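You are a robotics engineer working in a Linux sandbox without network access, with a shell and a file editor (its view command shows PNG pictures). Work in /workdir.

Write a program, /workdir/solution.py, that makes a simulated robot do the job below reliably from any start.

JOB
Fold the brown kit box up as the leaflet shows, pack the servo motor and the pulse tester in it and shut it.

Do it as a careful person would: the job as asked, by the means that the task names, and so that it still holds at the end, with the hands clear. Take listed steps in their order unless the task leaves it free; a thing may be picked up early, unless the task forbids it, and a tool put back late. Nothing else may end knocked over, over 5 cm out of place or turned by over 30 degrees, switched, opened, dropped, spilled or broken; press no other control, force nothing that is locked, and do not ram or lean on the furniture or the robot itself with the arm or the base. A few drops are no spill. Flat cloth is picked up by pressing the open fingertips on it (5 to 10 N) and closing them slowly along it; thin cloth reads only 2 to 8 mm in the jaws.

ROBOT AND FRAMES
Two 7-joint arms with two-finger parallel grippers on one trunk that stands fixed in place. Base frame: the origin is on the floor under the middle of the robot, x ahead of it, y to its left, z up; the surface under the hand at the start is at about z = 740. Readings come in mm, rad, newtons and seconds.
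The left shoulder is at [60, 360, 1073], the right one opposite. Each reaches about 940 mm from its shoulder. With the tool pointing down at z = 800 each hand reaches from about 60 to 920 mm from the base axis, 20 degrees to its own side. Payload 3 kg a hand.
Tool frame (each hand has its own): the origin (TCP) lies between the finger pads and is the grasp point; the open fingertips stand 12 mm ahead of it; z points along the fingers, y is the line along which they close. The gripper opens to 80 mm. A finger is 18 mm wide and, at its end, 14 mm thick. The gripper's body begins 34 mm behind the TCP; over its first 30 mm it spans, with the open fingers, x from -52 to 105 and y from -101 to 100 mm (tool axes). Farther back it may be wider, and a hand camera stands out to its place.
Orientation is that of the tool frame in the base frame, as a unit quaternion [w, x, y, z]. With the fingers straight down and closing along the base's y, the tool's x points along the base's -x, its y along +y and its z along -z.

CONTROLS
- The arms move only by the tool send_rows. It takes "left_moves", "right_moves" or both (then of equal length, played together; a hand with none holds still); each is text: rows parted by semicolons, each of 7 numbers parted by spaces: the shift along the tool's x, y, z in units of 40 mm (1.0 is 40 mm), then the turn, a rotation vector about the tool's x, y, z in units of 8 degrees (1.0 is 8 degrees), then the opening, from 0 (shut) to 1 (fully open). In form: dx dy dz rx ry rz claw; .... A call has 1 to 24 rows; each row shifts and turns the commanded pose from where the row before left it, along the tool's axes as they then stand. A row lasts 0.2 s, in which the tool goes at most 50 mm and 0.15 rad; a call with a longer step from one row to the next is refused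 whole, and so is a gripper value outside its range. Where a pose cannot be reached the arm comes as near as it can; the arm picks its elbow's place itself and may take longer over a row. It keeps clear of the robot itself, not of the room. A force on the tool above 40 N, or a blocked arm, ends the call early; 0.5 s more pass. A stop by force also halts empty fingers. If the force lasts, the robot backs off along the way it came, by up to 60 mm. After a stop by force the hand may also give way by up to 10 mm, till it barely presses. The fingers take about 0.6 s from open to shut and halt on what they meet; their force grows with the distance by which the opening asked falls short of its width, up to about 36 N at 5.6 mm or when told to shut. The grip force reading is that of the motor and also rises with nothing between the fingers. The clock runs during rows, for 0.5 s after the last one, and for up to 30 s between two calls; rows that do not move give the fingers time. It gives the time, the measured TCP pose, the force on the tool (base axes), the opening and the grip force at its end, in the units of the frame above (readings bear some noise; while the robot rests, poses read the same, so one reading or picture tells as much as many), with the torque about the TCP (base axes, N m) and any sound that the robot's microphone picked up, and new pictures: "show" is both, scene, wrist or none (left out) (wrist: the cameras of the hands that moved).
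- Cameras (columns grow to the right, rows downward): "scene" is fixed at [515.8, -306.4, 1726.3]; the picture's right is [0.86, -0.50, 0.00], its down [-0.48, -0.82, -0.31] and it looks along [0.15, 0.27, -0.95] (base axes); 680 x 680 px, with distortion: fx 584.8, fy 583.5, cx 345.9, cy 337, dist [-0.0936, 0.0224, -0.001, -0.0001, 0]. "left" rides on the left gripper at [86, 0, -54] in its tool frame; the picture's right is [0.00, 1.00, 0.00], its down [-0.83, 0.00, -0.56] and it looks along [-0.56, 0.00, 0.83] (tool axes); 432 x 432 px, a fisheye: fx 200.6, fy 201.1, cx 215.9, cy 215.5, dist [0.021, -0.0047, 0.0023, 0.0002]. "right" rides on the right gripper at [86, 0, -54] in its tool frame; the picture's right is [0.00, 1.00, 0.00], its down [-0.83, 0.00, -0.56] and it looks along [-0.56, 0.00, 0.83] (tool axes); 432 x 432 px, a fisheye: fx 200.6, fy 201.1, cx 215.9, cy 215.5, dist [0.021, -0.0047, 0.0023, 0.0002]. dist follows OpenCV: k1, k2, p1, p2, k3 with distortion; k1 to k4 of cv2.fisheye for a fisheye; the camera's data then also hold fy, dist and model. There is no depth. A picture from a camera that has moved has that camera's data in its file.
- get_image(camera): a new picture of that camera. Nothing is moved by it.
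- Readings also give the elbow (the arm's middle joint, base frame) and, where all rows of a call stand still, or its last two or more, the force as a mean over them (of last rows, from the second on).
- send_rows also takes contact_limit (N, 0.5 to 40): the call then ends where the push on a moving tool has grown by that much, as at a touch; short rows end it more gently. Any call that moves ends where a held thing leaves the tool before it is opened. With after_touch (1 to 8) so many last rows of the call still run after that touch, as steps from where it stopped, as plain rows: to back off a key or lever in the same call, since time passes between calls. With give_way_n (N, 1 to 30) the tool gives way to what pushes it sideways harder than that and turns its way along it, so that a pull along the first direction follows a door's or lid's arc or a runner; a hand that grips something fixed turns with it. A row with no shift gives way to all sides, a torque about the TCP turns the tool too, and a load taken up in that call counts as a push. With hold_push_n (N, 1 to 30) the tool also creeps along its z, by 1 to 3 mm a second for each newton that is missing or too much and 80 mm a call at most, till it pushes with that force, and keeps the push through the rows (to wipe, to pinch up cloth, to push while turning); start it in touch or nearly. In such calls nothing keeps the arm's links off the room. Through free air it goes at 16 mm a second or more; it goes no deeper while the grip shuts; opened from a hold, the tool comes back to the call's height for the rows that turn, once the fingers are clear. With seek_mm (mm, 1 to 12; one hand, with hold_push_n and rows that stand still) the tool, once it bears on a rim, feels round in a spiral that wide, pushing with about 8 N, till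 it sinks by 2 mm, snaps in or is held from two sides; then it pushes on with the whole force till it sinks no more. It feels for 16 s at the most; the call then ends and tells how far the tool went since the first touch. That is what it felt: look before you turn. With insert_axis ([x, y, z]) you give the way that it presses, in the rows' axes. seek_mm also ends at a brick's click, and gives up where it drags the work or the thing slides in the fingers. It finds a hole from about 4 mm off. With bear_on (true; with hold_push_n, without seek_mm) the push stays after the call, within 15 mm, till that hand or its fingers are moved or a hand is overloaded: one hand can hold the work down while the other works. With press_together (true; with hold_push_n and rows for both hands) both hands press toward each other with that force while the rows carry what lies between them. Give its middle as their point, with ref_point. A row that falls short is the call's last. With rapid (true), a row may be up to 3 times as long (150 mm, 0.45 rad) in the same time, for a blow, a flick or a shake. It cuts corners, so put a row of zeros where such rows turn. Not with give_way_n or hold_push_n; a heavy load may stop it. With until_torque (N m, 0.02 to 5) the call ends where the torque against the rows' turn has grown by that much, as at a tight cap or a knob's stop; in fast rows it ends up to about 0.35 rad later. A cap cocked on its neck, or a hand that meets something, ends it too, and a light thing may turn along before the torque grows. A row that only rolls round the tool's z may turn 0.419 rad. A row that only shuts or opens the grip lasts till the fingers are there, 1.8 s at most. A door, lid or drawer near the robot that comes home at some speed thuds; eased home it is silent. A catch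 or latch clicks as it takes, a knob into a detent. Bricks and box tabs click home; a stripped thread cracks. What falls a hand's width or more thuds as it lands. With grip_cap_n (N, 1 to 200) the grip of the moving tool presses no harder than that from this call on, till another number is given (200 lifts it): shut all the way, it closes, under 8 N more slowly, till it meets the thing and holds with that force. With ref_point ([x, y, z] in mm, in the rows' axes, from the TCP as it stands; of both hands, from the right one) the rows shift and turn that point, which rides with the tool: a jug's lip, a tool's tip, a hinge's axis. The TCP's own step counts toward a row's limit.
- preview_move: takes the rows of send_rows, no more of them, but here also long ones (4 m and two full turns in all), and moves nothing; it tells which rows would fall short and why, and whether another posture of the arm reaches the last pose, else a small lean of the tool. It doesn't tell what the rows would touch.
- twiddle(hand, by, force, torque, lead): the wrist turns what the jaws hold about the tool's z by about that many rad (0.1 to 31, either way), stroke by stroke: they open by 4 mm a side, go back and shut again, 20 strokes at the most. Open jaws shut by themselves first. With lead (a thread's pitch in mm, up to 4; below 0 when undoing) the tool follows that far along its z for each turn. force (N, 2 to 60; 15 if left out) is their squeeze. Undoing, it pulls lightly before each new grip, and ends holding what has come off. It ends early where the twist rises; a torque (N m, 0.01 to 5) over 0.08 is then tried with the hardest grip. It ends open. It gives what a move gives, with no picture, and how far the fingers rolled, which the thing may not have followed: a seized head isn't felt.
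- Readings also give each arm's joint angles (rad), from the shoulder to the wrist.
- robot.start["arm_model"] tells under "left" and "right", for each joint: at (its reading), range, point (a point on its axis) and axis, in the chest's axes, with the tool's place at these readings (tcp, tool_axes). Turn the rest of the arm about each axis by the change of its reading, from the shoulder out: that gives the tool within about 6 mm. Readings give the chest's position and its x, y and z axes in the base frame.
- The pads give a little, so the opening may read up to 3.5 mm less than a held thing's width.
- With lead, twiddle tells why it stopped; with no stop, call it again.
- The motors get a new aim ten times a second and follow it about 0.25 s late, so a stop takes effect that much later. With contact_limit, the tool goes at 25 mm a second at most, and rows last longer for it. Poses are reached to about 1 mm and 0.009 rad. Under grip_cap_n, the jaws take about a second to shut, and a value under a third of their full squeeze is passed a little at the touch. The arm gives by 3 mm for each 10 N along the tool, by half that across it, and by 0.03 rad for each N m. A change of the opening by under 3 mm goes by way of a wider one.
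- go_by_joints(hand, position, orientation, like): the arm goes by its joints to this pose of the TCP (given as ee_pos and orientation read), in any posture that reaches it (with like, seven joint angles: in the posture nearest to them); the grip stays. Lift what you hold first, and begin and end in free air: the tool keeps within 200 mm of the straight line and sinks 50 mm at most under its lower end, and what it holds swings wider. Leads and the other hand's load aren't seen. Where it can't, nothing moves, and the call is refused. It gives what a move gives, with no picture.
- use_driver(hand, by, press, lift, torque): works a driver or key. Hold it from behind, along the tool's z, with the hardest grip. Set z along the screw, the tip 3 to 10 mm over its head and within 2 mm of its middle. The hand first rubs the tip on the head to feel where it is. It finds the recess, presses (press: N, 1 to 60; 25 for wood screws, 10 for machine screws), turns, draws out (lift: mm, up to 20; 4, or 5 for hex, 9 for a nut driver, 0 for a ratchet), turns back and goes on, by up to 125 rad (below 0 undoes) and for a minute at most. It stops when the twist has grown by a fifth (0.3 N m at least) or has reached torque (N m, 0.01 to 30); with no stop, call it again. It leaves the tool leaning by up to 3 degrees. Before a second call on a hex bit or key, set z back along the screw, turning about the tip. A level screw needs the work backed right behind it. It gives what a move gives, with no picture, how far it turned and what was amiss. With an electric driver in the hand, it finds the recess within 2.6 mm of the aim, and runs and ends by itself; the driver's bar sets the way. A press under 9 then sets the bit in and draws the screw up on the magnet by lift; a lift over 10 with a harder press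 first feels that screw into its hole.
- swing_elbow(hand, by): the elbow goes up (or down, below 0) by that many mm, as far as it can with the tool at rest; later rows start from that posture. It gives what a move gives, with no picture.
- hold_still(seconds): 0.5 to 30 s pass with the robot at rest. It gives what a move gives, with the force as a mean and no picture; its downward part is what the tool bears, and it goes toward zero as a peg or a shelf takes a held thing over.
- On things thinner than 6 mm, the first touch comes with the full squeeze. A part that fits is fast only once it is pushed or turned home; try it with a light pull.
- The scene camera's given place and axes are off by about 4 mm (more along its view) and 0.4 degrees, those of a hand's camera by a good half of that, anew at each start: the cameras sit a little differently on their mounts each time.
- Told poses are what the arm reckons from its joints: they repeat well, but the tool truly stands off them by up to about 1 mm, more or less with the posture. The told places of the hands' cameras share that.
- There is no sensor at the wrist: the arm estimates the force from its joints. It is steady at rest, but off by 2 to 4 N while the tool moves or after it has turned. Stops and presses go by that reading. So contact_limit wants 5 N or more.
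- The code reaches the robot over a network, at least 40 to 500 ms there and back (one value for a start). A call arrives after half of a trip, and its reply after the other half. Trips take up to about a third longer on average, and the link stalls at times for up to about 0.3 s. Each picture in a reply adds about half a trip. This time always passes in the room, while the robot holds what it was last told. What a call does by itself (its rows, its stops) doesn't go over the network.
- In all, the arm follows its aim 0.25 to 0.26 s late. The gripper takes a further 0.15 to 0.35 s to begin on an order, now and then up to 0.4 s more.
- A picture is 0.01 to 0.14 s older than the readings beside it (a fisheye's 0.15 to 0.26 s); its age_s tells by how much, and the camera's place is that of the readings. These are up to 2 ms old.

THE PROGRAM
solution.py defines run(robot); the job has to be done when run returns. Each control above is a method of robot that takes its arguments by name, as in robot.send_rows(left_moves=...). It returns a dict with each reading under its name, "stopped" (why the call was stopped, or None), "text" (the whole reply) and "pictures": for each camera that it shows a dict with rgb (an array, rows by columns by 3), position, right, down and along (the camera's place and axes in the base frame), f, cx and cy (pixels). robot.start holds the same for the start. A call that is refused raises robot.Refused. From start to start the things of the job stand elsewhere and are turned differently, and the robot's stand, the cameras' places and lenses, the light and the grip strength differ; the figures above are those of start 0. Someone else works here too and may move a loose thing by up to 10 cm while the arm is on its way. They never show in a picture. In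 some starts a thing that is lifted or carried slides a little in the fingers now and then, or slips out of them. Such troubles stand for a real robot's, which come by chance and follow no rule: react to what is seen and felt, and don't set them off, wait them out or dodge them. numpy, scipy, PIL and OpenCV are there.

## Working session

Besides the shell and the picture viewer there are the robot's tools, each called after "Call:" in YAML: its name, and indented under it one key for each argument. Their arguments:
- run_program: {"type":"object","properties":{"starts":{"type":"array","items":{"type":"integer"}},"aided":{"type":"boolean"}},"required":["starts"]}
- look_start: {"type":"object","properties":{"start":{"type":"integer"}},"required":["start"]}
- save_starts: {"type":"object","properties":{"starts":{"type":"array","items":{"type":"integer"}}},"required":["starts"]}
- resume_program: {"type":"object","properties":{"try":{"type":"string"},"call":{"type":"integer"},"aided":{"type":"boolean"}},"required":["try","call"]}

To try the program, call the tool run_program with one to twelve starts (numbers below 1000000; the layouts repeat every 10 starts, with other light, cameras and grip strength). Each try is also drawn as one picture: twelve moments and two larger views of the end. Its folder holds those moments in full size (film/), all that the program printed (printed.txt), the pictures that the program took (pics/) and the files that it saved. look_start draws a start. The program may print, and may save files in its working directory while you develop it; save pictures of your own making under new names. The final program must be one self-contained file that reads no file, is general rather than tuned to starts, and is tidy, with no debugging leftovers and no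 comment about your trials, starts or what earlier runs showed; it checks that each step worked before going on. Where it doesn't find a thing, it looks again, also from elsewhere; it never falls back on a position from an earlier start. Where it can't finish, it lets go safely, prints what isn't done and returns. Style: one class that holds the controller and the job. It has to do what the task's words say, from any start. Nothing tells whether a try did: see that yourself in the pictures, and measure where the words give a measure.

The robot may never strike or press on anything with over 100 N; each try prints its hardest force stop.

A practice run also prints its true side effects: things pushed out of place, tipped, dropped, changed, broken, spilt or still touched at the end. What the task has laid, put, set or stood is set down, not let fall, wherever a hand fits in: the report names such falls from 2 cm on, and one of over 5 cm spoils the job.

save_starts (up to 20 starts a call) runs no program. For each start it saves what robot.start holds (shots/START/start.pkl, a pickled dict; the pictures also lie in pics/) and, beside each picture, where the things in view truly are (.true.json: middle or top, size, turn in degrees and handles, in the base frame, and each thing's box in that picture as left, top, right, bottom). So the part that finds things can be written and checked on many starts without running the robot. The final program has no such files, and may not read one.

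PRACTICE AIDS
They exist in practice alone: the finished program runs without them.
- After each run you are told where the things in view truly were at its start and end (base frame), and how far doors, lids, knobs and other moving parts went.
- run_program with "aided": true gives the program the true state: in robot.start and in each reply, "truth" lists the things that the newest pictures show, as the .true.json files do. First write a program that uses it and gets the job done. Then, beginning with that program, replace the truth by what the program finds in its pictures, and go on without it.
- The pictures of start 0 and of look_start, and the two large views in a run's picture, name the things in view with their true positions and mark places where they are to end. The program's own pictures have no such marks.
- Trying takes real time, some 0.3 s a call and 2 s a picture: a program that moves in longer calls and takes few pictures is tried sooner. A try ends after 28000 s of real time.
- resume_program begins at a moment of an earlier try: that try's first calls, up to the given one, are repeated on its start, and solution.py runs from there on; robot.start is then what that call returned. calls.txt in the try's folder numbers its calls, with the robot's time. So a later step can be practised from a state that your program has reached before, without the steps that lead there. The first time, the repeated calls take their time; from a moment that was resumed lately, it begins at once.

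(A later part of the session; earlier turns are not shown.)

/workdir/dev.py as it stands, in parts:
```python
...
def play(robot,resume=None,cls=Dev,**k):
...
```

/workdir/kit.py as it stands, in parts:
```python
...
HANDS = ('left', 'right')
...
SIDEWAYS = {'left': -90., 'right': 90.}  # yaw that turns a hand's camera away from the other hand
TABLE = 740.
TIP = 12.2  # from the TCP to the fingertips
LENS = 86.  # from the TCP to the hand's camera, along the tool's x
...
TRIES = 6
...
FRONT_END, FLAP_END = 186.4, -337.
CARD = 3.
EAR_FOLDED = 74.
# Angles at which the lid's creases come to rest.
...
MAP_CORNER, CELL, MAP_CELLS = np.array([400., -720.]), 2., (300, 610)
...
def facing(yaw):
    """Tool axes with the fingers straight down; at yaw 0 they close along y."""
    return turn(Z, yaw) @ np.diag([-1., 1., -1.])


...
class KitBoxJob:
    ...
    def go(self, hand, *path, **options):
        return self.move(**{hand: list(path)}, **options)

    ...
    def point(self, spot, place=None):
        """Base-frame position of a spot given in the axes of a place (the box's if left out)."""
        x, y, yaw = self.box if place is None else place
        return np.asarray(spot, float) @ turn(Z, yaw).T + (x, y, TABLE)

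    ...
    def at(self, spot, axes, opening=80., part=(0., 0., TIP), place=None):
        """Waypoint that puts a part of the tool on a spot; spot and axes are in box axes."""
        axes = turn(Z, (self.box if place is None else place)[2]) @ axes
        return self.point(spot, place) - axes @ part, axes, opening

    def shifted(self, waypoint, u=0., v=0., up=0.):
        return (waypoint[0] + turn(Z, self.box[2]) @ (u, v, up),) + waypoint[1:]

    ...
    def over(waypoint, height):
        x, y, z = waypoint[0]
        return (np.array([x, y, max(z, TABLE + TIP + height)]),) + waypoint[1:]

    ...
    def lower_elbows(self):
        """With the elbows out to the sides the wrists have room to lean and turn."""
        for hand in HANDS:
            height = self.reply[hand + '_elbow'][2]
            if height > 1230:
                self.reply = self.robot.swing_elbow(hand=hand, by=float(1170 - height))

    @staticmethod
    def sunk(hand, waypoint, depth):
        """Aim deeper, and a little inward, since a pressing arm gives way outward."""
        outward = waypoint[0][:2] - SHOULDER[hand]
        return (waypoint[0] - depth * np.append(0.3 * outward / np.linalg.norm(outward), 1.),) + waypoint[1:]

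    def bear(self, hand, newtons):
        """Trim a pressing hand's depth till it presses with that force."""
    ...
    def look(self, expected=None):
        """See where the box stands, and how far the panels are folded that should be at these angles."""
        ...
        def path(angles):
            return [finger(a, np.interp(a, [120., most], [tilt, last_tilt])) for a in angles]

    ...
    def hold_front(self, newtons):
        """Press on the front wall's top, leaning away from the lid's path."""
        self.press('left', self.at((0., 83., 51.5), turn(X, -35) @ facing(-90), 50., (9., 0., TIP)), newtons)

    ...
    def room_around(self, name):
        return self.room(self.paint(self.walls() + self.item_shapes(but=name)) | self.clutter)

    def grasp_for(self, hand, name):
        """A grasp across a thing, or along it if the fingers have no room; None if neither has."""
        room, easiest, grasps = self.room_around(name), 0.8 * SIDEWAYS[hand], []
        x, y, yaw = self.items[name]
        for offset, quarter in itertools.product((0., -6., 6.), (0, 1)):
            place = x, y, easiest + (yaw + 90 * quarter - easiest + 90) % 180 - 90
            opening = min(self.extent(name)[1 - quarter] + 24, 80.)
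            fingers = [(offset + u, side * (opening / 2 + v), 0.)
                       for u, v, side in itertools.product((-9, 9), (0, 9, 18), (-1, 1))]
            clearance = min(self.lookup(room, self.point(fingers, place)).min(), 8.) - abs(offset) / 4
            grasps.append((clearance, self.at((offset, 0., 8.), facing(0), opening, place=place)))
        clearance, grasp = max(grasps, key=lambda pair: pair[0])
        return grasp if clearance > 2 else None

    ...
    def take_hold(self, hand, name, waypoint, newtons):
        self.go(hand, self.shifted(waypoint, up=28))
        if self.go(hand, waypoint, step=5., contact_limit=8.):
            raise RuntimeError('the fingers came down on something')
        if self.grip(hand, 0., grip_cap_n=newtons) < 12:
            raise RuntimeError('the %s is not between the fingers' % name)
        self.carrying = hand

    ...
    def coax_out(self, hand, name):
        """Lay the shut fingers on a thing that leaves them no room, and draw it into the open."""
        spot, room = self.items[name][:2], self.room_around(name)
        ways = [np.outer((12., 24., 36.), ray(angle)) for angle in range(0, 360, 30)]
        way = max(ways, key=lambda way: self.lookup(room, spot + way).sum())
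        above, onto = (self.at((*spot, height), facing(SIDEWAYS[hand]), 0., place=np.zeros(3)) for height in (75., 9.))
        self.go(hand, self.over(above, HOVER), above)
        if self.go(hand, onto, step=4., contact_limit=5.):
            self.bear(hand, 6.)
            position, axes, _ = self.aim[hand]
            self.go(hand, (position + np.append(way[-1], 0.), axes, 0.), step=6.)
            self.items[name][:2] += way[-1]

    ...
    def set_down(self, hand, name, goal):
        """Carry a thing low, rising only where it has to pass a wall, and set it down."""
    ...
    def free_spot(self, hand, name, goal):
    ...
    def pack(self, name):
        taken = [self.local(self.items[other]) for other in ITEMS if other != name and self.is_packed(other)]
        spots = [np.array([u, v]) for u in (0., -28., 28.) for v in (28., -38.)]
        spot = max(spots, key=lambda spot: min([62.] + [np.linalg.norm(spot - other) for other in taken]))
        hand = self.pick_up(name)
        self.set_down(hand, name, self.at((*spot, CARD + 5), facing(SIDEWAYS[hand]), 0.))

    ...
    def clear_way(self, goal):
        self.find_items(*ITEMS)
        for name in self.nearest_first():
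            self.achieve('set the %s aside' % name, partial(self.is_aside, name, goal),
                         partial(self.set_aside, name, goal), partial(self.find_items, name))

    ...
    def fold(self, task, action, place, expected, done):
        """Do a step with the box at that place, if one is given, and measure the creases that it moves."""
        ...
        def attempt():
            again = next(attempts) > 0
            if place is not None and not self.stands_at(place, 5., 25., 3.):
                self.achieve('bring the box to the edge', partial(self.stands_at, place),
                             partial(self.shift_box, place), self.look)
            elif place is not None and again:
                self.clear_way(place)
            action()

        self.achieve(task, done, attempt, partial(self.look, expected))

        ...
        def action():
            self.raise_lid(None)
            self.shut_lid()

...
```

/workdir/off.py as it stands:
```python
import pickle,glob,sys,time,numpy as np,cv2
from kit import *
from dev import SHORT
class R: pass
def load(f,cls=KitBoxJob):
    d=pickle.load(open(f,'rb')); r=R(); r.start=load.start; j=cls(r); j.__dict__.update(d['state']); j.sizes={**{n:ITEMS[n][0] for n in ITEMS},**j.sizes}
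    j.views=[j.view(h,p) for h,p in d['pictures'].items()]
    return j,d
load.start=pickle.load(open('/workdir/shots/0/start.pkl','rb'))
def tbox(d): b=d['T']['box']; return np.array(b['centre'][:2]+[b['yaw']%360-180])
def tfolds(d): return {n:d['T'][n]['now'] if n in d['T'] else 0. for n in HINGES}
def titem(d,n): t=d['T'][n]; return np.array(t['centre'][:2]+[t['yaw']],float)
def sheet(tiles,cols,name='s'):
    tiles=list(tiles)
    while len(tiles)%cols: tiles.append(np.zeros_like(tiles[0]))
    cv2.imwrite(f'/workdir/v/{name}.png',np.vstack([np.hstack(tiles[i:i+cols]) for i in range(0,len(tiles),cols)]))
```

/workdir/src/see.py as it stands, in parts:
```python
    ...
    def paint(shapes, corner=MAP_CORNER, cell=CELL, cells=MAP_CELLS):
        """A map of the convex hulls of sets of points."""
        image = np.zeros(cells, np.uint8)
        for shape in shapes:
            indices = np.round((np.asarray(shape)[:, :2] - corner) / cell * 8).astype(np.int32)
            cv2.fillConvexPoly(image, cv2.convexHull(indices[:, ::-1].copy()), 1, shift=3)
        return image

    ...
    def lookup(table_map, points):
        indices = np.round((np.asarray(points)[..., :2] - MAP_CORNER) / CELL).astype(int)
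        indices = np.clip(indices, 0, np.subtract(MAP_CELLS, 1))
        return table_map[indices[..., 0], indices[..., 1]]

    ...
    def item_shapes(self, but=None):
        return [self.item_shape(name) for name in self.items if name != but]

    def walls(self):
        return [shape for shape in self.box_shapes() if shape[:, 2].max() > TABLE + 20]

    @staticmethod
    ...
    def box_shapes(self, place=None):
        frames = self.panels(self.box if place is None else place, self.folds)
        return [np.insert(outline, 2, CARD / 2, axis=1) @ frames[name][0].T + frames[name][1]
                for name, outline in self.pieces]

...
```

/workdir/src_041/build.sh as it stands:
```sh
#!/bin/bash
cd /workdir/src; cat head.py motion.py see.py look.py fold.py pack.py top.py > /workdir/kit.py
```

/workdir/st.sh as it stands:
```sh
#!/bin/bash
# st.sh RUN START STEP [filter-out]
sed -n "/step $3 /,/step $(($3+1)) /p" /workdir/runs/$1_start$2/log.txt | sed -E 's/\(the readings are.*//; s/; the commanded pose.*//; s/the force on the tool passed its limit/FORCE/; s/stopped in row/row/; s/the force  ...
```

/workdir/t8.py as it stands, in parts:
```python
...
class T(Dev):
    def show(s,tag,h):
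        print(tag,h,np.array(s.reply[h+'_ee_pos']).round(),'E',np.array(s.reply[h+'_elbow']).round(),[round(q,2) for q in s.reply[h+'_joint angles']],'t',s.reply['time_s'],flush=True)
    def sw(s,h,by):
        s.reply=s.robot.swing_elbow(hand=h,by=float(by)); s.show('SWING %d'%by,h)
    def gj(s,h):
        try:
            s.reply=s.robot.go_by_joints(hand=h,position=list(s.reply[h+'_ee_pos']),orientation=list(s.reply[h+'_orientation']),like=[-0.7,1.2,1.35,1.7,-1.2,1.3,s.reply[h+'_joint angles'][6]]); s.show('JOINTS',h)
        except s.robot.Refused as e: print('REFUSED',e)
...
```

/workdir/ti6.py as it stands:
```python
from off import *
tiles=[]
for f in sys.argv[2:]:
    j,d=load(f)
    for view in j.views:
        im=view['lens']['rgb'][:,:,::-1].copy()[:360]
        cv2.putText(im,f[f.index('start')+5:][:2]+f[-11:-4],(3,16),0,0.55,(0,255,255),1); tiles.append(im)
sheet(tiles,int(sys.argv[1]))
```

```bash
cd /workdir; grep -a "^AT\|^SWING\|^JOINTS\|REFUS\|Error" runs/045_start53/log.txt | sed 's/, / /g; s/\. / /g; s/  */ /g; s/left/l/; s/right/r/' | cut -c1-200; grep -a "^  \[" runs/045_start53/log.txt | sed -n 4,9p | cut -c1-300
```

```text
AT l [667 88 902.] E [ 293 308 1296.] [0.09 0.58 0.37 1.74 -0.27 0.87 -0.99] t 7.2
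SWING -126 l [667 88 902.] E [ 358 449 1172.] [-0.55 1.2 1.35 1.66 -1.21 1.33 -0.55] t 9.3
JOINTS l [667 89 901.] E [ 356 443 1183.] [-0.54 1.15 1.31 1.67 -1.16 1.29 -0.56] t 10.2
SWING 70 l [667 89 902.] E [ 331 391 1253.] [-0.36 0.82 0.95 1.7 -0.77 1.03 -0.71] t 11.5
SWING -83 l [667 89 901.] E [ 358 448 1173.] [-0.55 1.19 1.34 1.66 -1.2 1.32 -0.55] t 12.9
SWING 110 l [667 88 902.] E [ 314 354 1278.] [-0.19 0.68 0.71 1.72 -0.54 0.94 -0.83] t 14.6
SWING -108 l [667 89 902.] E [ 358 449 1173.] [-0.55 1.19 1.34 1.67 -1.2 1.32 -0.55] t 16.3
SWING 200 l [667 88 902.] E [ 288 297 1298.] [0.18 0.56 0.28 1.75 -0.19 0.86 -1.03] t 18.6
SWING -128 l [668 89 902.] E [ 358 448 1175.] [-0.55 1.18 1.34 1.66 -1.2 1.32 -0.55] t 20.8
SWING 300 l [667 88 902.] E [ 287 294 1298.] [0.19 0.56 0.26 1.75 -0.18 0.86 -1.04] t 23.0
JOINTS l [667 88 902.] E [ 335 401 1244.] [-0.4 0.87 1.02 1.7 -0.83 1.07 -0.68] t 25.1
SWING 300 l [668 88 902.] E [ 286 291 1298.] [0.21 0.56 0.23 1.74 -0.16 0.86 -1.05] t 26.9
AT r [ 728 -185 902.] E [ 309 -325 1281.] [0.07 0.63 0.23 1.62 -0.17 0.91 -1.22] t 26.9
SWING -111 r [ 728 -186 902.] E [ 351 -473 1170.] [-0.63 1.19 1.3 1.54 -1.17 1.33 -0.76] t 29.1
JOINTS r [ 728 -186 902.] E [ 349 -468 1180.] [-0.61 1.14 1.25 1.55 -1.12 1.29 -0.78] t 30.0
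SWING 70 r [ 728 -185 902.] E [ 331 -406 1249.] [-0.39 0.81 0.82 1.59 -0.67 1.03 -0.95] t 31.4
SWING -78 r [ 728 -186 902.] E [ 350 -473 1172.] [-0.63 1.18 1.29 1.55 -1.16 1.32 -0.76] t 32.9
SWING 110 r [ 728 -185 902.] E [ 315 -345 1277.] [-0.06 0.65 0.38 1.62 -0.28 0.93 -1.15] t 34.9
SWING -106 r [ 728 -186 902.] E [ 350 -473 1172.] [-0.63 1.18 1.29 1.55 -1.16 1.32 -0.76] t 36.9
SWING 200 r [ 728 -186 902.] E [ 315 -347 1276.] [-0.07 0.66 0.4 1.62 -0.3 0.93 -1.15] t 38.8
SWING -106 r [ 728 -185 902.] E [ 350 -472 1173.] [-0.62 1.18 1.29 1.55 -1.16 1.32 -0.76] t 40.8
SWING 300 r [ 728 -185 902.] E [ 315 -345 1277.] [-0.06 0.66 0.38 1.61 -0.29 0.93 -1.15] t 42.8
JOINTS r [ 728 -186 902.] E [ 342 -445 1215.] [-0.54 0.99 1.07 1.56 -0.92 1.17 -0.84] t 44.9
SWING 300 r [ 728 -185 902.] E [ 312 -334 1279.] [0.01 0.64 0.29 1.62 -0.22 0.92 -1.19] t 46.7
AT l [640 200 902.] E [ 253 331 1335.] [0.06 0.39 0.22 2.02 -0.12 0.74 -1.22] t 49.3
SWING -165 l [640 201 901.] E [ 312 543 1172.] [-0.9 1.22 1.45 1.93 -1.28 1.34 -0.6] t 51.8
JOINTS l [640 200 901.] E [ 307 529 1204.] [-0.87 1.09 1.37 1.93 -1.17 1.24 -0.63] t 52.9
SWING 70 l [640 200 901.] E [ 290 469 1278.] [-0.74 0.75 1.11 1.97 -0.83 0.97 -0.78] t 54.2
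SWING -107 l [640 201 901.] E [ 312 544 1168.] [-0.9 1.24 1.46 1.92 -1.29 1.35 -0.59] t 55.7
SWING 110 l [640 200 901.] E [ 290 469 1278.] [-0.74 0.76 1.11 1.97 -0.84 0.98 -0.78] t 57.2
SWING -108 l [640 201 901.] E [ 312 545 1167.] [-0.9 1.24 1.46 1.92 -1.29 1.36 -0.59] t 58.7
SWING 200 l [640 201 902.] E [ 260 360 1331.] [-0.19 0.42 0.47 2.01 -0.27 0.76 -1.12] t 60.9
SWING -161 l [640 201 901.] E [ 312 545 1168.] [-0.9 1.24 1.46 1.92 -1.29 1.35 -0.59] t 63.2
SWING 300 l [640 201 902.] E [ 260 360 1331.] [-0.19 0.42 0.48 2.02 -0.27 0.76 -1.12] t 65.4
JOINTS l [640 201 902.] E [ 291 478 1271.] [-0.76 0.79 1.15 1.96 -0.87 1.0 -0.76] t 67.3
SWING 300 l [640 201 902.] E [ 264 375 1328.] [-0.3 0.45 0.59 2.01 -0.34 0.78 -1.08] t 69.0
AT r [ 700 -451 901.] E [ 277 -420 1310.] [-0.36 0.51 0.24 1.83 -0.16 0.82 -1.61] t 69.0
SWING -139 r [ 700 -451 903.] E [ 252 -605 1171.] [-1.17 1.21 1.39 1.74 -1.23 1.34 -1.08] t 71.3
JOINTS r [ 700 -452 903.] E [ 257 -557 1244.] [-1.06 0.89 1.1 1.77 -0.9 1.08 -1.2] t 72.6
SWING 70 r [ 700 -451 903.] E [ 275 -426 1310.] [-0.4 0.51 0.28 1.83 -0.18 0.82 -1.6] t 74.5
SWING -139 r [ 700 -451 903.] E [ 251 -605 1172.] [-1.17 1.2 1.38 1.74 -1.23 1.33 -1.08] t 76.8
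SWING 110 r [ 700 -451 903.] E [ 262 -514 1278.] [-0.9 0.71 0.87 1.8 -0.66 0.95 -1.32] t 78.3
SWING -108 r [ 700 -451 903.] E [ 251 -606 1171.] [-1.17 1.21 1.39 1.74 -1.24 1.34 -1.08] t 79.9
SWING 200 r [ 700 -451 903.] E [ 273 -440 1307.] [-0.5 0.53 0.39 1.83 -0.26 0.83 -1.55] t 82.0
SWING -137 r [ 700 -451 902.] E [ 251 -606 1172.] [-1.17 1.2 1.38 1.74 -1.23 1.33 -1.08] t 84.2
SWING 300 r [ 701 -451 903.] E [ 273 -440 1307.] [-0.5 0.53 0.39 1.83 -0.26 0.84 -1.55] t 86.3
JOINTS r [ 700 -452 903.] E [ 257 -557 1244.] [-1.05 0.89 1.1 1.77 -0.9 1.09 -1.2] t 88.3
SWING 300 r [ 701 -450 903.] E [ 276 -425 1310.] [-0.39 0.51 0.28 1.83 -0.18 0.83 -1.61] t 90.2
AT l [590 -48 902.] E [ 295 278 1284.] [0.15 0.64 0.58 1.72 -0.43 0.91 -0.66] t 92.7
SWING -114 l [590 -48 902.] E [ 371 374 1172.] [-0.3 1.19 1.34 1.65 -1.2 1.32 -0.32] t 94.6
JOINTS l [590 -48 902.] E [ 369 372 1177.] [-0.3 1.17 1.32 1.65 -1.18 1.31 -0.33] t 95.5
SWING 70 l [590 -48 902.] E [ 332 326 1250.] [-0.12 0.83 0.96 1.69 -0.77 1.04 -0.48] t 96.8
SWING -79 l [590 -48 902.] E [ 372 375 1170.] [-0.31 1.2 1.35 1.65 -1.21 1.33 -0.32] t 98.2
SWING 110 l [589 -48 901.] E [ 306 293 1277.] [0.05 0.69 0.7 1.71 -0.53 0.94 -0.61] t 99.9
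SWING -107 l [589 -48 901.] E [ 371 374 1171.] [-0.31 1.2 1.34 1.65 -1.2 1.32 -0.32] t 101.6
SWING 200 l [590 -48 902.] E [ 274 251 1294.] [0.36 0.58 0.34 1.73 -0.23 0.87 -0.78] t 103.8
SWING -124 l [590 -48 902.] E [ 372 375 1169.] [-0.31 1.2 1.35 1.65 -1.21 1.33 -0.32] t 105.9
SWING 300 l [590 -48 902.] E [ 273 249 1295.] [0.37 0.58 0.33 1.73 -0.22 0.87 -0.79] t 108.0
JOINTS l [590 -48 901.] E [ 366 368 1187.] [-0.29 1.13 1.28 1.65 -1.12 1.27 -0.34] t 110.6
SWING 300 l [590 -48 902.] E [ 279 257 1292.] [0.3 0.59 0.4 1.72 -0.28 0.88 -0.75] t 112.5
AT r [ 590 -332 903.] E [ 206 -377 1365.] [-0.32 0.22 0.37 2.29 -0.13 0.65 -1.44] t 112.5
SWING -194 r [ 590 -333 903.] E [ 218 -625 1179.] [-1.3 1.22 1.52 2.18 -1.3 1.33 -0.74] t 115.2
JOINTS r [ 590 -332 903.] E [ 212 -521 1313.] [-1.18 0.63 1.25 2.23 -0.81 0.87 -0.97] t 117.0
SWING 70 r [ 590 -332 903.] E [ 208 -416 1359.] [-0.74 0.29 0.79 2.28 -0.33 0.68 -1.3] t 118.6
SWING -189 r [ 590 -333 903.] E [ 218 -626 1177.] [-1.31 1.22 1.52 2.18 -1.31 1.33 -0.74] t 120.8
SWING 110 r [ 590 -333 903.] E [ 213 -555 1285.] [-1.24 0.78 1.34 2.21 -0.96 0.98 -0.89] t 122.3
SWING -115 r [ 591 -333 903.] E [ 218 -626 1179.] [-1.3 1.22 1.52 2.18 -1.3 1.33 -0.74] t 123.7
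SWING 200 r [ 590 -333 903.] E [ 207 -398 1362.] [-0.57 0.25 0.62 2.29 -0.23 0.66 -1.36] t 126.2
SWING -191 r [ 590 -333 903.] E [ 218 -626 1178.] [-1.31 1.22 1.52 2.18 -1.31 1.33 -0.74] t 128.6
SWING 300 r [ 590 -332 903.] E [ 207 -399 1362.] [-0.58 0.25 0.63 2.28 -0.24 0.67 -1.36] t 131.0
JOINTS r [ 590 -332 903.] E [ 212 -521 1313.] [-1.18 0.63 1.25 2.23 -0.81 0.87 -0.97] t 132.9
SWING 300 r [ 590 -332 903.] E [ 208 -415 1359.] [-0.73 0.29 0.78 2.28 -0.32 0.68 -1.3] t 134.5
 raise RuntimeError(stop)
RuntimeError: l hand out of reach approached as far as the arm can: row 6 (row 6: the arm is stretched; short by 30.0 mm and 0.0 rad)
  [4 t=9]  l[667.2  88.5 901.7] F[-1.6 -1.  -1.5] o80 
  [5 t=10]  l[667.2  88.6 901.4] F[-1.3 -1.2 -1.8] o80 
  [6 t=12]  l[667.2  88.7 901.7] F[-1.1 -0.6 -1.1] o80 
  [7 t=13]  l[667.4  88.9 901.3] F[-1.5 -0.6 -1.3] o80 
  [8 t=15]  l[667.4  88.  902.1] F[-0.5  0.7 -1.2] o80 
  [9 t=16]  l[667.   88.6 901.9] F[-0.8 -0.1  0.2] o80 
```

```bash
cd /workdir; cat >> t8.py <<'E'
class U(T):
    def run(s):
        for h in HANDS: s.show('AT',h)
        s.gj('left'); print(s.reply['text'][:1500])
        s.sw('left',1170-s.reply['left_elbow'][2])
E
cat > solution.py <<'E'
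import sys; sys.path.insert(0,'/workdir')
import dev,t8
def run(robot): dev.play(robot,cls=t8.U)
E
```

```text
(no output)
```

Call:
resume_program:
  try: "044_start53"
  call: 5
  aided: true

```text
start 53: the program ran to its end; ended at 21 s after 2 calls; force stops 0; side effects: none; picture: runs/046_start53/film.png
truly, at the start (base frame, mm): brown kit box middle [671.0, 14.0, 741.0], turned -167.0 degrees; servo motor middle [756.0, 218.0, 750.0], turned -95.0 degrees; brown kit box inside top [671.0, 12.0, 743.0], turned -167.0 degrees; pulse tester middle [882.0, 136.0, 750.0], turned -103.0 degrees; brown kit box right back ear middle [592.0, -117.0, 741.0], turned to 0.0 degrees (shut 90.0, open 0.0); brown kit box right lid wing middle [625.0, -221.0, 741.0], turned to 0.0 degrees (shut 90.0, open 0.0); brown kit box right side middle [568.0, -9.0, 741.0], turned to 0.0 degrees (shut 90.0, open 0.0); brown kit box inner wall middle [635.0, 175.0, 741.0], turned to 0.0 degrees (shut 90.0, open 0.0); brown kit box lid middle [718.0, -197.0, 741.0], turned to 0.0 degrees (shut 90.0, open 0.0); brown kit box back wall middle [695.0, -94.0, 741.0], turned to -0.0 degrees (shut 90.0, open 0.0); brown kit box wall top middle [641.0, 149.0, 741.0], turned to -0.0 degrees (shut 90.0, open 0.0); clogged carbon filter middle [660.0, 410.0, 754.0], turned -99.0 degrees; brown kit box right front ear middle [543.0, 101.0, 741.0], turned to -0.0 degrees (shut 90.0, open 0.0); brown kit box front wall middle [647.0, 122.0, 741.0], turned to -0.0 degrees (shut 90.0, open 0.0); brown kit box lid flap middle [740.0, -296.0, 741.0], turned to 0.0 degrees (shut 90.0, open 0.0); brown kit box left front ear middle [749.0, 146.0, 741.0], turned to -0.0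 degrees (shut 90.0, open 0.0)
truly, at the end (base frame, mm): brown kit box middle [671.0, 14.0, 741.0], turned -167.0 degrees; servo motor middle [756.0, 218.0, 750.0], turned -95.0 degrees; brown kit box inside top [671.0, 12.0, 743.0], turned -167.0 degrees; pulse tester middle [882.0, 136.0, 750.0], turned -103.0 degrees; brown kit box lid middle [718.0, -197.0, 741.0], turned to 0.0 degrees (shut 90.0, open 0.0); brown kit box front wall middle [647.0, 122.0, 741.0], turned to -0.0 degrees (shut 90.0, open 0.0); brown kit box wall top middle [641.0, 149.0, 741.0], turned to -0.0 degrees (shut 90.0, open 0.0); brown kit box left lid wing middle [812.0, -180.0, 741.0], turned to 0.0 degrees (shut 90.0, open 0.0); brown kit box inner wall middle [635.0, 175.0, 741.0], turned to 0.0 degrees (shut 90.0, open 0.0); brown kit box back wall middle [695.0, -94.0, 741.0], turned to -0.0 degrees (shut 90.0, open 0.0); brown kit box left front ear middle [749.0, 146.0, 741.0], turned to -0.0 degrees (shut 90.0, open 0.0); brown kit box right lid wing middle [625.0, -221.0, 741.0], turned to 0.0 degrees (shut 90.0, open 0.0); brown kit box lid flap middle [740.0, -296.0, 741.0], turned to 0.0 degrees (shut 90.0, open 0.0); brown kit box left side middle [774.0, 37.0, 741.0], turned to 0.0 degrees (shut 90.0, open 0.0); brown kit box right front ear middle [543.0, 101.0, 741.0], turned to -0.0 degrees (shut 90.0, open 0.0); brown kit box left back ear middle [798.0, -71.0, 741.0], turned to 0.0 degrees (shut 90.0, open 0.0)
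truly, parts that move: brown kit box right back ear turns from 90 (shut) to 0 (open) degrees: 0 at the start, 0 to 0 on the way, 0 at the end; brown kit box right lid wing turns from 90 (shut) to 0 (open) degrees: 0 at the start, 0 to 0 on the way, 0 at the end; brown kit box right side turns from 90 (shut) to 0 (open) degrees: 0 at the start, 0 to 0 on the way, 0 at the end; brown kit box inner wall turns from 90 (shut) to 0 (open) degrees: 0 at the start, 0 to 0 on the way, 0 at the end; brown kit box lid turns from 90 (shut) to 0 (open) degrees: 0 at the start, 0 to 0 on the way, 0 at the end; brown kit box back wall turns from 90 (shut) to 0 (open) degrees: -0 at the start, -0 to -0 on the way, -0 at the end; brown kit box wall top turns from 90 (shut) to 0 (open) degrees: -0 at the start, -0 to -0 on the way, -0 at the end; brown kit box right front ear turns from 90 (shut) to 0 (open) degrees: -0 at the start, -0 to -0 on the way, -0 at the end
```

```bash
cd /workdir; cat runs/046*/log.txt | cut -c1-250 | head -40
```

```text
AT left [667.  88. 902.] E [ 192.   76. 1166.] [1.4, 1.22, -1.37, 1.66, 1.23, 1.35, -1.54] t 14.8
AT right [ 728. -186.  903.] E [ 308. -323. 1282.] [0.08, 0.63, 0.21, 1.62, -0.15, 0.91, -1.44] t 14.8
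  [1 t=19]  l[667.   88.  901.6] F[-1.5 -1.1 -1.4] o80 
JOINTS left [667.  88. 902.] E [ 302.  327. 1290.] [-0.03, 0.61, 0.52, 1.74, -0.38, 0.89, -0.7] t 18.7
time_s: 18.7
left_ee_pos: [667.0, 88.0, 901.6]
left_orientation: [0.0, 0.625, 0.78, 0.001]
left_wrist_force: [-1.5, -1.1, -1.4]
left_torque: [0.32, -0.2, 0.15]
left_opening: 80.0
left_gripper_force: 0.2
left_joint angles: [-0.031, 0.614, 0.52, 1.735, -0.379, 0.892, -0.702]
left_elbow: [302.0, 327.0, 1289.8]
right_ee_pos: [727.6, -185.5, 902.8]
right_orientation: [0.0, 0.779, -0.627, 0.0]
right_wrist_force: [1.7, -3.4, -0.8]
right_torque: [0.44, 0.04, -0.25]
right_opening: 80.0
right_gripper_force: 0.1
right_joint angles: [0.08, 0.627, 0.208, 1.623, -0.155, 0.909, -1.44]
right_elbow: [309.1, -322.9, 1282.1]
chest position: [0.0, 0.1, 1072.9]
chest axes: [[1.0, 0.0, 0.0], [0.0, 1.0, -0.0001], [0.0, 0.0001, 1.0]]
  [2 t=21]  l[666.9  88.  901.6] F[-2.1 -0.3 -1.8] o80 
SWING -119 left [667.  88. 902.] E [ 357.  446. 1178.] [-0.54, 1.17, 1.32, 1.67, -1.18, 1.31, -0.33] t 20.6
```

```bash
cd /workdir; ./st.sh 043 58 16 | grep -a "ITEM\|take_hold\|DROP\|While\|coax" | sed -n 5,24p; echo; ./st.sh 043 51 16 | grep -a "ITEM\|take_hold\|DROP\|While\|coax\|set_down\|BOX" | sed -n 4,40p;  ./st.sh 043 51 17 | tail -8
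```

```text
ITEM servo motor True [816.9 312.  104. ]  truth [815. 311. 101.] tilt 0
  [284 t=635] pick_up>take_hold l[817.2 312.1 787.6] F[ 1.8  1.1 -1.8] o70 
  [285 t=637] pick_up>take_hold l[817.3 311.9 759.8] F[ 1.1  2.6 -0.4] o70 
  [286 t=639] take_hold>grip l[817.3 312.  759.9] F[0.9 2.2 0.2] o41 cap20 
DROP servo motor (72, 70, 0, 66)
While trying to pack the servo motor: dropped on purpose
ITEM servo motor False [816.9 312.  104. ]  truth [640.  28.  87.] tilt 5
ITEM servo motor True [666.3   6.7  90. ]  truth [640.  28.  87.] tilt 5
ITEM servo motor True [635.   27.1  -1. ]  truth [640.  28.  87.] tilt 5
ITEM servo motor True [645.7  19.8  -3. ]  truth [640.  28.  87.] tilt 5
ITEM servo motor True [637.7  28.9  90. ]  truth [640.  28.  87.] tilt 5
  [306 t=688] pick_up>take_hold l[632.2  28.  788.1] F[5.9 1.1 0.9] o80 
  [307 t=689] pick_up>take_hold l[632.3  28.2 778.8] F[-1.8  0.3  1.1] o80 row 5 (left): TOUCH
While trying to pack the servo motor: the fingers came down on something
ITEM servo motor True [644.9  19.6   0. ]  truth [641.  27.  87.] tilt 5
ITEM servo motor True [638.7  27.2  90. ]  truth [641.  27.  87.] tilt 5
  [317 t=714] pick_up>take_hold l[632.4  26.4 787.7] F[-1.6 -0.1  1.3] o80 
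  [318 t=715] pick_up>take_hold l[633.2  27.1 778.7] F[ 0.7 -0.2  0.9] o80 row 4 (left): TOUCH
While trying to pack the servo motor: the fingers came down on something
ITEM servo motor True [645.9  19.   -1. ]  truth [641.  27.  87.] tilt 5

  [283 t=613] take_hold>grip l[737.3 217.2 760.3] F[-1.  -1.6 -0.7] o39 cap20 
DROP pulse tester (56, -30, 90, 66)
While trying to pack the pulse tester: dropped on purpose
BOX [573.  -39.3  -0. ] fs=91 ns=90 ffe=86 nfe=86 fbe=84 nbe=85 fw=91 wt=79 iw=98 bw=36 lid=16 flap=45 fwing=97 nwing=96 cpu 1.7
ITEM pulse tester False [736.9 216.2 120. ]  truth [618. -67.   0.] tilt 0
ITEM pulse tester True [620.4 -69.7  -2. ]  truth [618. -67.   0.] tilt 0
ITEM pulse tester True [617.8 -67.2  -1. ]  truth [618. -67.   0.] tilt 0
ITEM pulse tester True [618.  -68.1   0. ]  truth [618. -67.   0.] tilt 0
  [301 t=659] pick_up>take_hold l[624.  -67.8 788.5] F[ 2.  -1.9 -3.3] o64 
  [302 t=661] pick_up>take_hold l[624.8 -67.9 765.8] F[-3.3  0.3  2.8] o64 row 6 (left): TOUCH
While trying to pack the pulse tester: the fingers came down on something
BOX [576.3 -44.9  -2.3] fs=90 ns=90 ffe=86 nfe=86 fbe=84 nbe=85 fw=91 wt=79 iw=98 bw=28 lid=15 flap=45 fwing=97 nwing=96 cpu 1.7
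ITEM pulse tester True [620.2 -75.7  -3. ]  truth [621. -75.  -2.] tilt 0
ITEM pulse tester True [620.1 -75.1  -3. ]  truth [621. -75.  -2.] tilt 0
  [313 t=685] pick_up>take_hold l[620.7 -75.2 788.1] F[-2.4  0.4  1.7] o64 
  [314 t=687] pick_up>take_hold l[620.6 -75.3 759.9] F[ 1.3  2.  -0.1] o64 
  [315 t=689] take_hold>grip l[620.6 -75.4 760. ] F[ 1.3  2.  -0.2] o40 cap20 
  [316 t=693] pack>set_down l[574.6 -83.5 783.7] F[0.3 1.  1.5] o40 
  [317 t=694] pack>set_down l[575.3 -82.9 760.2] F[-1.7  0.2  0.6] o40 
BOX [576.6 -45.   -2.3] fs=90 ns=90 ffe=86 nfe=86 fbe=84 nbe=85 fw=90 wt=79 iw=98 bw=27 lid=16 flap=45 fwing=98 nwing=96 cpu 1.7
ITEM pulse tester True [574.8 -83.4  89. ]  truth [575. -83. -92.] tilt 0
  [346 t=760] shut_lid l[580.7  44.9 809.7] F[-2.3 -1.7 -0.9] o50 r[ 575.1 -101.9  800.8] F[-6.  -3.4  5.3] o80 
  [347 t=762] shut_lid l[583.   98.7 846.5] F[-2.4  0.2 -1.2] o50 
  [348 t=764] shut_lid r[575.1 -97.3 799.3] F[-7.3 -5.7 17.1] o80 
  [349 t=767] shut_lid r[ 565.1 -316.9  912.6] F[-5.1  0.   2.1] o80 
  [350 t=769] fly>rise l[583.1  99.5 901.6] F[-1.2  0.7 -1.9] o50 r[ 565.2 -316.8 1012.8] F[-4.1 -0.8  0.9] o80 
BOX [577.7 -44.2  -2.5] fs=92 ns=90 ffe=86 nfe=86 fbe=84 nbe=85 fw=90 wt=79 iw=98 bw=90 lid=87 flap=86 fwing=97 nwing=96 cpu 2.5
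ERR [ 0.7 -0.2 -0.5] fbe:-8? nbe:-7? iw:-4 flap:-4 
=== step 18 at call 353: push the box onto the table
```

```bash
cd /workdir; for s in "50 16" "56 15" "59 16" "57 16"; do echo "## $s"; ./st.sh 043 $s | sed -n '/DROP/,$p' | grep -a "ITEM\|take_hold\|DROP\|While\|coax" | cut -c1-125; done
```

```text
## 50 16
DROP pulse tester (0, 95, 0, 66)
While trying to pack the pulse tester: dropped on purpose
ITEM pulse tester True [573.  110.5  84. ]  truth [579. 112. -91.] tilt 175
ITEM pulse tester True [578.1 110.8  89. ]  truth [579. 112. -91.] tilt 175
ITEM pulse tester True [578.1 110.7  89. ]  truth [579. 112. -91.] tilt 175
  [359 t=735] pick_up>take_hold l[577.6 109.9 787.3] F[-0.3 -1.6 -0.2] o80 
  [360 t=737] pick_up>take_hold l[578.7 110.6 771.8] F[0.5 0.6 0.3] o80 row 6 (left): TOUCH
While trying to pack the pulse tester: the fingers came down on something
ITEM pulse tester True [578.2 110.7  89. ]  truth [579. 112. -91.] tilt 175
ITEM pulse tester True [578.2 110.7  89. ]  truth [579. 112. -91.] tilt 175
  [370 t=760] pick_up>take_hold l[578.1 110.4 788.2] F[-0.5 -0.1  1.5] o80 
  [371 t=762] pick_up>take_hold l[579.1 110.8 767.7] F[-0.4  1.3 -0.3] o80 row 6 (left): TOUCH
While trying to pack the pulse tester: the fingers came down on something
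ITEM pulse tester True [578.3 110.7  89. ]  truth [579. 112. -91.] tilt 175
ITEM pulse tester True [578.3 110.7  89. ]  truth [579. 112. -91.] tilt 175
  [381 t=784] pick_up>take_hold l[577.9 110.9 788.9] F[-1.   1.3 -0.1] o80 
  [382 t=786] pick_up>take_hold l[578.3 110.8 760.4] F[-0.7 -0.1 -0.1] o80 
  [383 t=788] take_hold>grip l[578.4 111.2 760.5] F[ 0.8 -1.5  0. ] o64 cap20 
ITEM pulse tester True [577.7 -82.1   0. ]  truth [ 579.  -81. -180.] tilt 175
## 56 15
DROP pulse tester (40, 88, 80, 66)
While trying to pack the pulse tester: dropped on purpose
ITEM pulse tester True [615.7 114.6  97. ]  truth [617. 115. -83.] tilt 175
ITEM pulse tester True [616.7 114.8  97. ]  truth [617. 115. -83.] tilt 175
ITEM pulse tester True [616.5 114.8  97. ]  truth [617. 115. -83.] tilt 175
  [280 t=615] pick_up>take_hold l[615.7 114.1 788.2] F[ 2.9  4.  -0.8] o64 
  [281 t=617] pick_up>take_hold l[616.3 114.7 759.6] F[-1.  -0.8  1.9] o64 
  [282 t=619] take_hold>grip l[616.4 114.9 759.8] F[-1.3 -0.3  1.5] o0 cap20 
While trying to pack the pulse tester: the pulse tester is not between the fingers
ITEM pulse tester True [665.  165.7 110. ]  truth [665. 165. -71.] tilt 175
ITEM pulse tester True [664.2 164.8 110. ]  truth [665. 165. -71.] tilt 175
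ITEM pulse tester True [664.1 165.2 110. ]  truth [665. 165. -71.] tilt 175
  [295 t=642] pick_up>take_hold l[664.2 165.4 788. ] F[-0.4 -1.8  0.6] o64 
  [296 t=644] pick_up>take_hold l[663.7 165.2 759.7] F[-1.1  0.4  1.3] o64 
  [297 t=646] take_hold>grip l[663.6 165.3 759.8] F[-1.4  0.5  0.9] o40 cap20 
ITEM pulse tester True [573.7 -10.1  89. ]  truth [574. -10. -91.] tilt 175
## 59 16
DROP pulse tester (60, 80, 45, 66)
While trying to pack the pulse tester: dropped on purpose
ITEM pulse tester False [762.4  76.3 171. ]  truth [633.  39. 135.] tilt 6
ITEM pulse tester True [654.2  18.2 126. ]  truth [633.  39. 135.] tilt 6
ITEM pulse tester True [616.7  51.  144. ]  truth [633.  39. 135.] tilt 6
ITEM pulse tester True [632.2  38.6 149. ]  truth [633.  39. 135.] tilt 6
ITEM pulse tester True [623.1  43.1 139. ]  truth [633.  39. 135.] tilt 6
  [333 t=731] pick_up>coax_out l[622.9  42.2 826.8] F[ 2.1 -0.2 -0.2] o0 
  [334 t=732] pick_up>coax_out l[623.4  42.7 826.5] F[-1.3 -0.5  1.2] o0 row 2 (left): TOUCH
  [335 t=733] coax_out>bear l[623.4  42.8 826.3] F[-1.5  0.7  4. ] o0 
  [336 t=734] pick_up>coax_out l[622.9  78.7 824.4] F[-2.6 -1.1 -0.1] o0 
ITEM pulse tester False [623.1  79.1 139. ]  truth [633.  45. 134.] tilt 14
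ITEM pulse tester True [655.7  24.6 126. ]  truth [633.  45. 134.] tilt 14
ITEM pulse tester True [618.8  56.9 123. ]  truth [633.  45. 134.] tilt 14
ITEM pulse tester True [629.1  44.8 139. ]  truth [633.  45. 134.] tilt 14
  [348 t=762] pick_up>take_hold l[632.9  48.9 788.3] F[-1.6 -1.5  1.2] o80 
  [349 t=764] pick_up>take_hold l[633.3  49.5 778.5] F[1.6 2.7 0.1] o80 row 4 (left): TOUCH
While trying to pack the pulse tester: the fingers came down on something
ITEM pulse tester True [623.8  48.5 135. ]  truth [633.  46. 134.] tilt 14
ITEM pulse tester True [630.4  48.8 144. ]  truth [633.  46. 134.] tilt 14
  [359 t=781] pick_up>take_hold l[633.3  53.2 787.6] F[-0.2  1.2 -0.2] o80 
  [360 t=783] pick_up>take_hold l[633.5  53.7 760.1] F[ 1.8 -0.1  0.9] o80 
  [361 t=788] take_hold>grip l[633.2  53.8 759.6] F[ 1.5  0.5 -0.6] o4 cap20 
While trying to pack the pulse tester: the pulse tester is not between the fingers
ITEM pulse tester True [654.4 110.8 174. ]  truth [655. 110. 176.] tilt 175
ITEM pulse tester True [654.4 109.1 175. ]  truth [655. 110. 176.] tilt 175
ITEM pulse tester True [654.5 109.  175. ]  truth [655. 110. 176.] tilt 175
  [374 t=813] pick_up>take_hold l[654.  108.9 787.9] F[ 0.6  0.6 -2.8] o64 
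  [375 t=815] pick_up>take_hold l[654.4 109.3 759.5] F[-0.8  0.8  0.3] o64 
  [376 t=818] take_hold>grip l[654.4 109.6 759.6] F[ 0.1  0.2 -0.2] o40 cap20 
ITEM pulse tester True [561.8 -35.5 104. ]  truth [563. -34. 104.] tilt 171
## 57 16
DROP pulse tester (40, 50, -40, 66)
While trying to pack the pulse tester: dropped on purpose
ITEM pulse tester False [823.1 297.8 121. ]  truth [631.   2.  60.] tilt 90
ITEM pulse tester True [631.3   3.1  59. ] EDGE truth [631.   2.  60.] tilt 90
ITEM pulse tester True [628.    4.2  61. ] EDGE truth [631.   2.  60.] tilt 90
ITEM pulse tester True [628.4   4.2  59. ] EDGE truth [631.   2.  60.] tilt 90
  [321 t=730] pick_up>coax_out l[628.3   3.6 827. ] F[ 0.9 -0.4  1.9] o0 
  [322 t=732] pick_up>coax_out l[628.8   3.7 794.6] F[ 0.3  0.8 -1.3] o0 row 11 (left): TOUCH
  [323 t=733] coax_out>bear l[628.4   3.9 794.5] F[1.3 0.4 2.6] o0 
  [324 t=735] pick_up>coax_out l[628.5 -31.  794.5] F[-0.9  1.8  5.1] o0 
ITEM pulse tester True [628.1 -30.1  61. ] EDGE truth [630. -33.  60.] tilt 90
  [328 t=744] pick_up>coax_out l[627.2 -29.9 827.4] F[-0.2  0.9 -0.3] o0 
  [329 t=747] pick_up>coax_out l[628.3 -29.7 794.7] F[ 0.3 -0.5  0.7] o0 row 10 (left): TOUCH
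  [330 t=748] coax_out>bear l[627.5 -29.8 794.6] F[ 0.8 -1.6  2. ] o0 
  [331 t=748] coax_out>bear l[627.5 -29.9 794.6] F[-1.3  0.2  6.7] o0 
  [332 t=750] pick_up>coax_out l[610.3 -60.  794.7] F[0.4 2.7 6.4] o0 
ITEM pulse tester True [609.1 -60.3  61. ] EDGE truth [611. -63.  61.] tilt 90
  [337 t=761] pick_up>take_hold l[608.2 -61.2 788.5] F[-0.7  1.2  0.5] o80 
  [338 t=763] pick_up>take_hold l[608.3 -60.8 759.8] F[ 0.  -1.4 -1. ] o80 
  [339 t=766] take_hold>grip l[608.3 -60.8 759.8] F[ 0.1 -1.4 -0.8] o64 cap20 
ITEM pulse tester True [571.5 -77.6   0. ] EDGE truth [572. -80.   0.] tilt 90
```

```bash
cd /workdir; ./st.sh 043 51 15 | sed -n '/DROP/,$p' | grep -a "ITEM\|take_hold\|DROP\|While\|coax" | cut -c1-125; ./st.sh 043 51 17 | head -12; ls runs/043_start51/*.pkl | tail -22 | xargs -n1 basename | tr '\n' ' '; python ti6.py 3 $(ls runs/043_start51/item_03[12]*.pkl | tail -1) $(ls runs/043_start51/box_035*.pkl | head -1)
```

```text
DROP servo motor (10, 83, 0, 66)
While trying to pack the servo motor: dropped on purpose
ITEM servo motor True [594.5  76.7  95. ]  truth [593.  91. 168.] tilt 90
ITEM servo motor True [596.2  90.4 166. ] EDGE truth [593.  91. 168.] tilt 90
ITEM servo motor True [596.7  89.6 170. ] EDGE truth [593.  91. 168.] tilt 90
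  [266 t=579] pick_up>take_hold l[597.1  89.6 787.8] F[-2.1  1.8  0.9] o80 
  [267 t=581] pick_up>take_hold l[597.2  89.3 760. ] F[ 0.8 -0.4  2.6] o80 
  [268 t=583] take_hold>grip l[597.2  89.4 760.1] F[ 1. -1.  2.] o45 cap20 
ITEM servo motor True [579.3 -11.2 176. ] EDGE truth [574. -11. 178.] tilt 90
=== step 17 at call 324: shut the box
== raise the back wall
  [325 t=710] press>approach l[580.   37.6 857.2] F[-0.7 -0.5  0.8] o50 
  [326 t=712] press>approach l[580.1  37.5 811.6] F[-1.1 -1.   0.5] o50 
  [327 t=713] hold_front>press l[578.9  38.1 806.8] F[-2.9  0.6 12.2] o50 
  [328 t=716] raise_back>approach r[ 561.2 -394.3  802.8] F[-1.5 -0.2  1. ] o40 
  [329 t=717] raise_back>approach r[ 561.6 -394.2  757.6] F[-2.3  1.  -0.2] o40 
  [330 t=719] raise_back r[ 563.4 -360.4  757.9] F[-2.2 -0.6  0.5] o40 
  [331 t=724] raise_back r[ 573.  -130.1  930.5] F[-2.5 -0.3  0.4] o40 
  [332 t=726] raise_back r[576.2 -44.8 900.2] F[-3.4 -1.5  0.4] o40 
  [333 t=731] raise_back r[ 563.4 -347.6  861.7] F[-1.9 -0.2  0.7] o40 
  [334 t=733] fly>rise l[578.9  38.  901.7] F[-1.1  0.3  1.8] o50 r[ 564.3 -347.2 1012.1] F[-2.3  0.2  0.3] o40 
item_0309_p.pkl item_0311_p.pkl item_0324_p.pkl top_01.pkl top_02.pkl top_03.pkl top_04.pkl top_05.pkl top_06.pkl top_07.pkl top_08.pkl top_09.pkl top_10.pkl top_11.pkl top_12.pkl top_13.pkl top_14.pkl top_15.pkl top_16.pkl top_17.pkl top_18.pkl top_19.pkl 
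```

View /workdir/v/s.png

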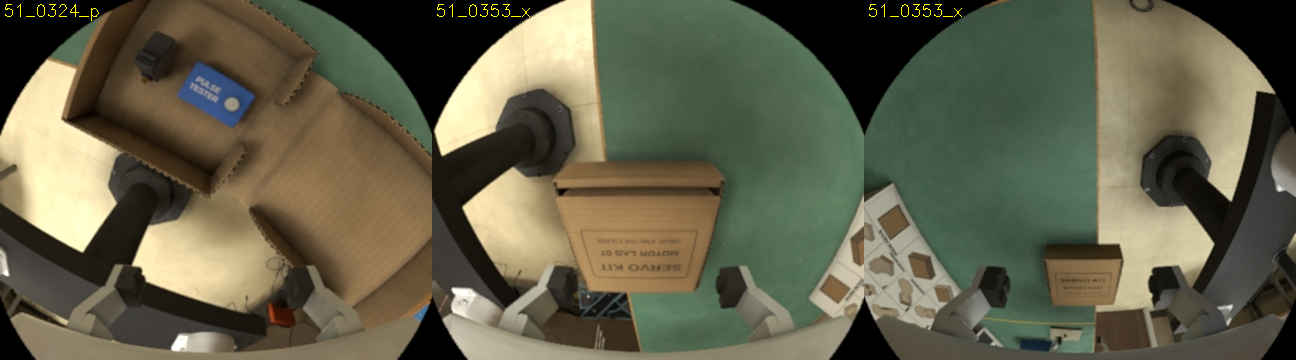

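```bash
cd /workdir; python - <<'E'
def sub(p,a,b):
    s=open(p).read(); assert s.count(a)==1,(p,a,s.count(a)); open(p,'w').write(s.replace(a,b))
sub('src/head.py',"""TABLE = 740.
""","""ELBOW_OUT = [-0.7, 1.2, 1.35, 1.7, -1.2, 1.3]  # first six joints of an arm whose elbow stands out to its side
TABLE = 740.
""")
sub('src/head.py',"""CARD = 3.
""","""CARD, WALL = 3., 51.5  # thickness of the card, and height of the folded walls
""")
sub('src/motion.py','''        for hand in HANDS:
            height = self.reply[hand + '_elbow'][2]
            if height > 1230:
                self.reply = self.robot.swing_elbow(hand=hand, by=float(1170 - height))
''','''        for hand in HANDS:
            for _ in range(TRIES):
                height = self.reply[hand + '_elbow'][2]
                if height > 1230:
                    self.reply = self.robot.swing_elbow(hand=hand, by=float(1170 - height))
                joints = self.reply[hand + '_joint angles']
                if joints[2] > 0:  # the elbow went down on the outer side
                    break
                self.reply = self.robot.go_by_joints(
                    hand=hand, position=self.reply[hand + '_ee_pos'], orientation=self.reply[hand + '_orientation'],
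                    like=ELBOW_OUT + [joints[6]])
''')
sub('src/top.py',"""                self.clear_way(place)
            action()
""","""                self.clear_way(place)
                self.look()
            action()
""")
sub('src/fold.py',"(0., 83., 51.5)","(0., 83., WALL)")
sub('src/see.py','''    def walls(self):
        return [shape for shape in self.box_shapes() if shape[:, 2].max() > TABLE + 20]
''','''    def walls(self, height=20.):
        return [shape for shape in self.box_shapes() if shape[:, 2].max() > TABLE + height]
''')
sub('src/pack.py','''        return self.room(self.paint(self.walls() + self.item_shapes(but=name)) | self.clutter)
''','''        occupied = self.clutter.copy()
        occupied[:int((self.edge[0] + 20 - MAP_CORNER[0]) / CELL)] = 0  # off the table
        return self.room(self.paint(self.walls() + self.item_shapes(but=name)) | occupied)
''')
sub('src/pack.py','''        """A grasp across a thing, or along it if the fingers have no room; None if neither has."""
        room, easiest, grasps = self.room_around(name), 0.8 * SIDEWAYS[hand], []
        x, y, yaw = self.items[name]
''','''        """A grasp across a thing, or along it if the hand has no room; None if neither has."""
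        room, headroom = self.room_around(name), self.room(self.paint(self.walls(WALL + 10)))
        palm = list(itertools.product((-105., -25., 52.), (-101., -50., 0., 50., 101.), [0.]))
        (x, y, yaw), easiest, grasps = self.items[name], 0.8 * SIDEWAYS[hand], []
''')
sub('src/pack.py','''(0, 9, 18), (-1, 1))]
            clearance = min(self.lookup(room, self.point(fingers, place)).min(), 8.) - abs(offset) / 4
            grasps.append((clearance, self.at((offset, 0., 8.), facing(0), opening, place=place)))
''','''(0, 8, 16, 24), (-1, 1))]
            clearance = min(*self.lookup(room, self.point(fingers, place)),
                            *self.lookup(headroom, self.point(palm, place)), 8.)
            grasps.append((clearance - abs(offset) / 4, self.at((offset, 0., 8.), facing(0), opening, place=place)))
''')
sub('src/pack.py','''        self.go(hand, self.shifted(waypoint, up=28))
        if self.go(hand, waypoint, step=5., contact_limit=8.):
            raise RuntimeError('the fingers came down on something')
''','''        """Feel down to a thing and grip it. If the hand is stopped short, the thing may be lodged on a wall."""
        self.go(hand, self.shifted(waypoint, up=70))
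        if self.go(hand, waypoint, step=5., contact_limit=8.):
            self.go(hand, self.over(self.aim[hand], WALL + 4), step=10.)
''')
sub('src/pack.py','''        position, axes, _ = self.aim[hand]
        self.set_down(hand, name, (np.append(self.free_spot(hand, name, goal), position[2] - 1), axes, 0.))
''','''        position = np.append(self.free_spot(hand, name, goal), TABLE + TIP + 7)
        self.set_down(hand, name, (position, self.aim[hand][1], 0.))
''')
E
src/build.sh; awk 'length>120' kit.py; python -c "import kit"; grep -ah "^ITEM.*True" runs/043*/log.txt | grep -a truth | awk '{e=($0~/EDGE/); t=$NF; k=(e?"edge":"flat") "/" ((t>45&&t<135)?"onedge":"lying"); c[k]++} END{for(k in c) print k,c[k]}'; grep -a "EDGE truth" runs/043*/log.txt | grep -av "tilt 90" | cut -c1-150
```

```text
flat/lying 222
flat/onedge 8
edge/onedge 18
runs/043_start52/log.txt:ITEM pulse tester True [599.5  21.3 160. ] EDGE truth [612.  18. 166.] tilt 56
```

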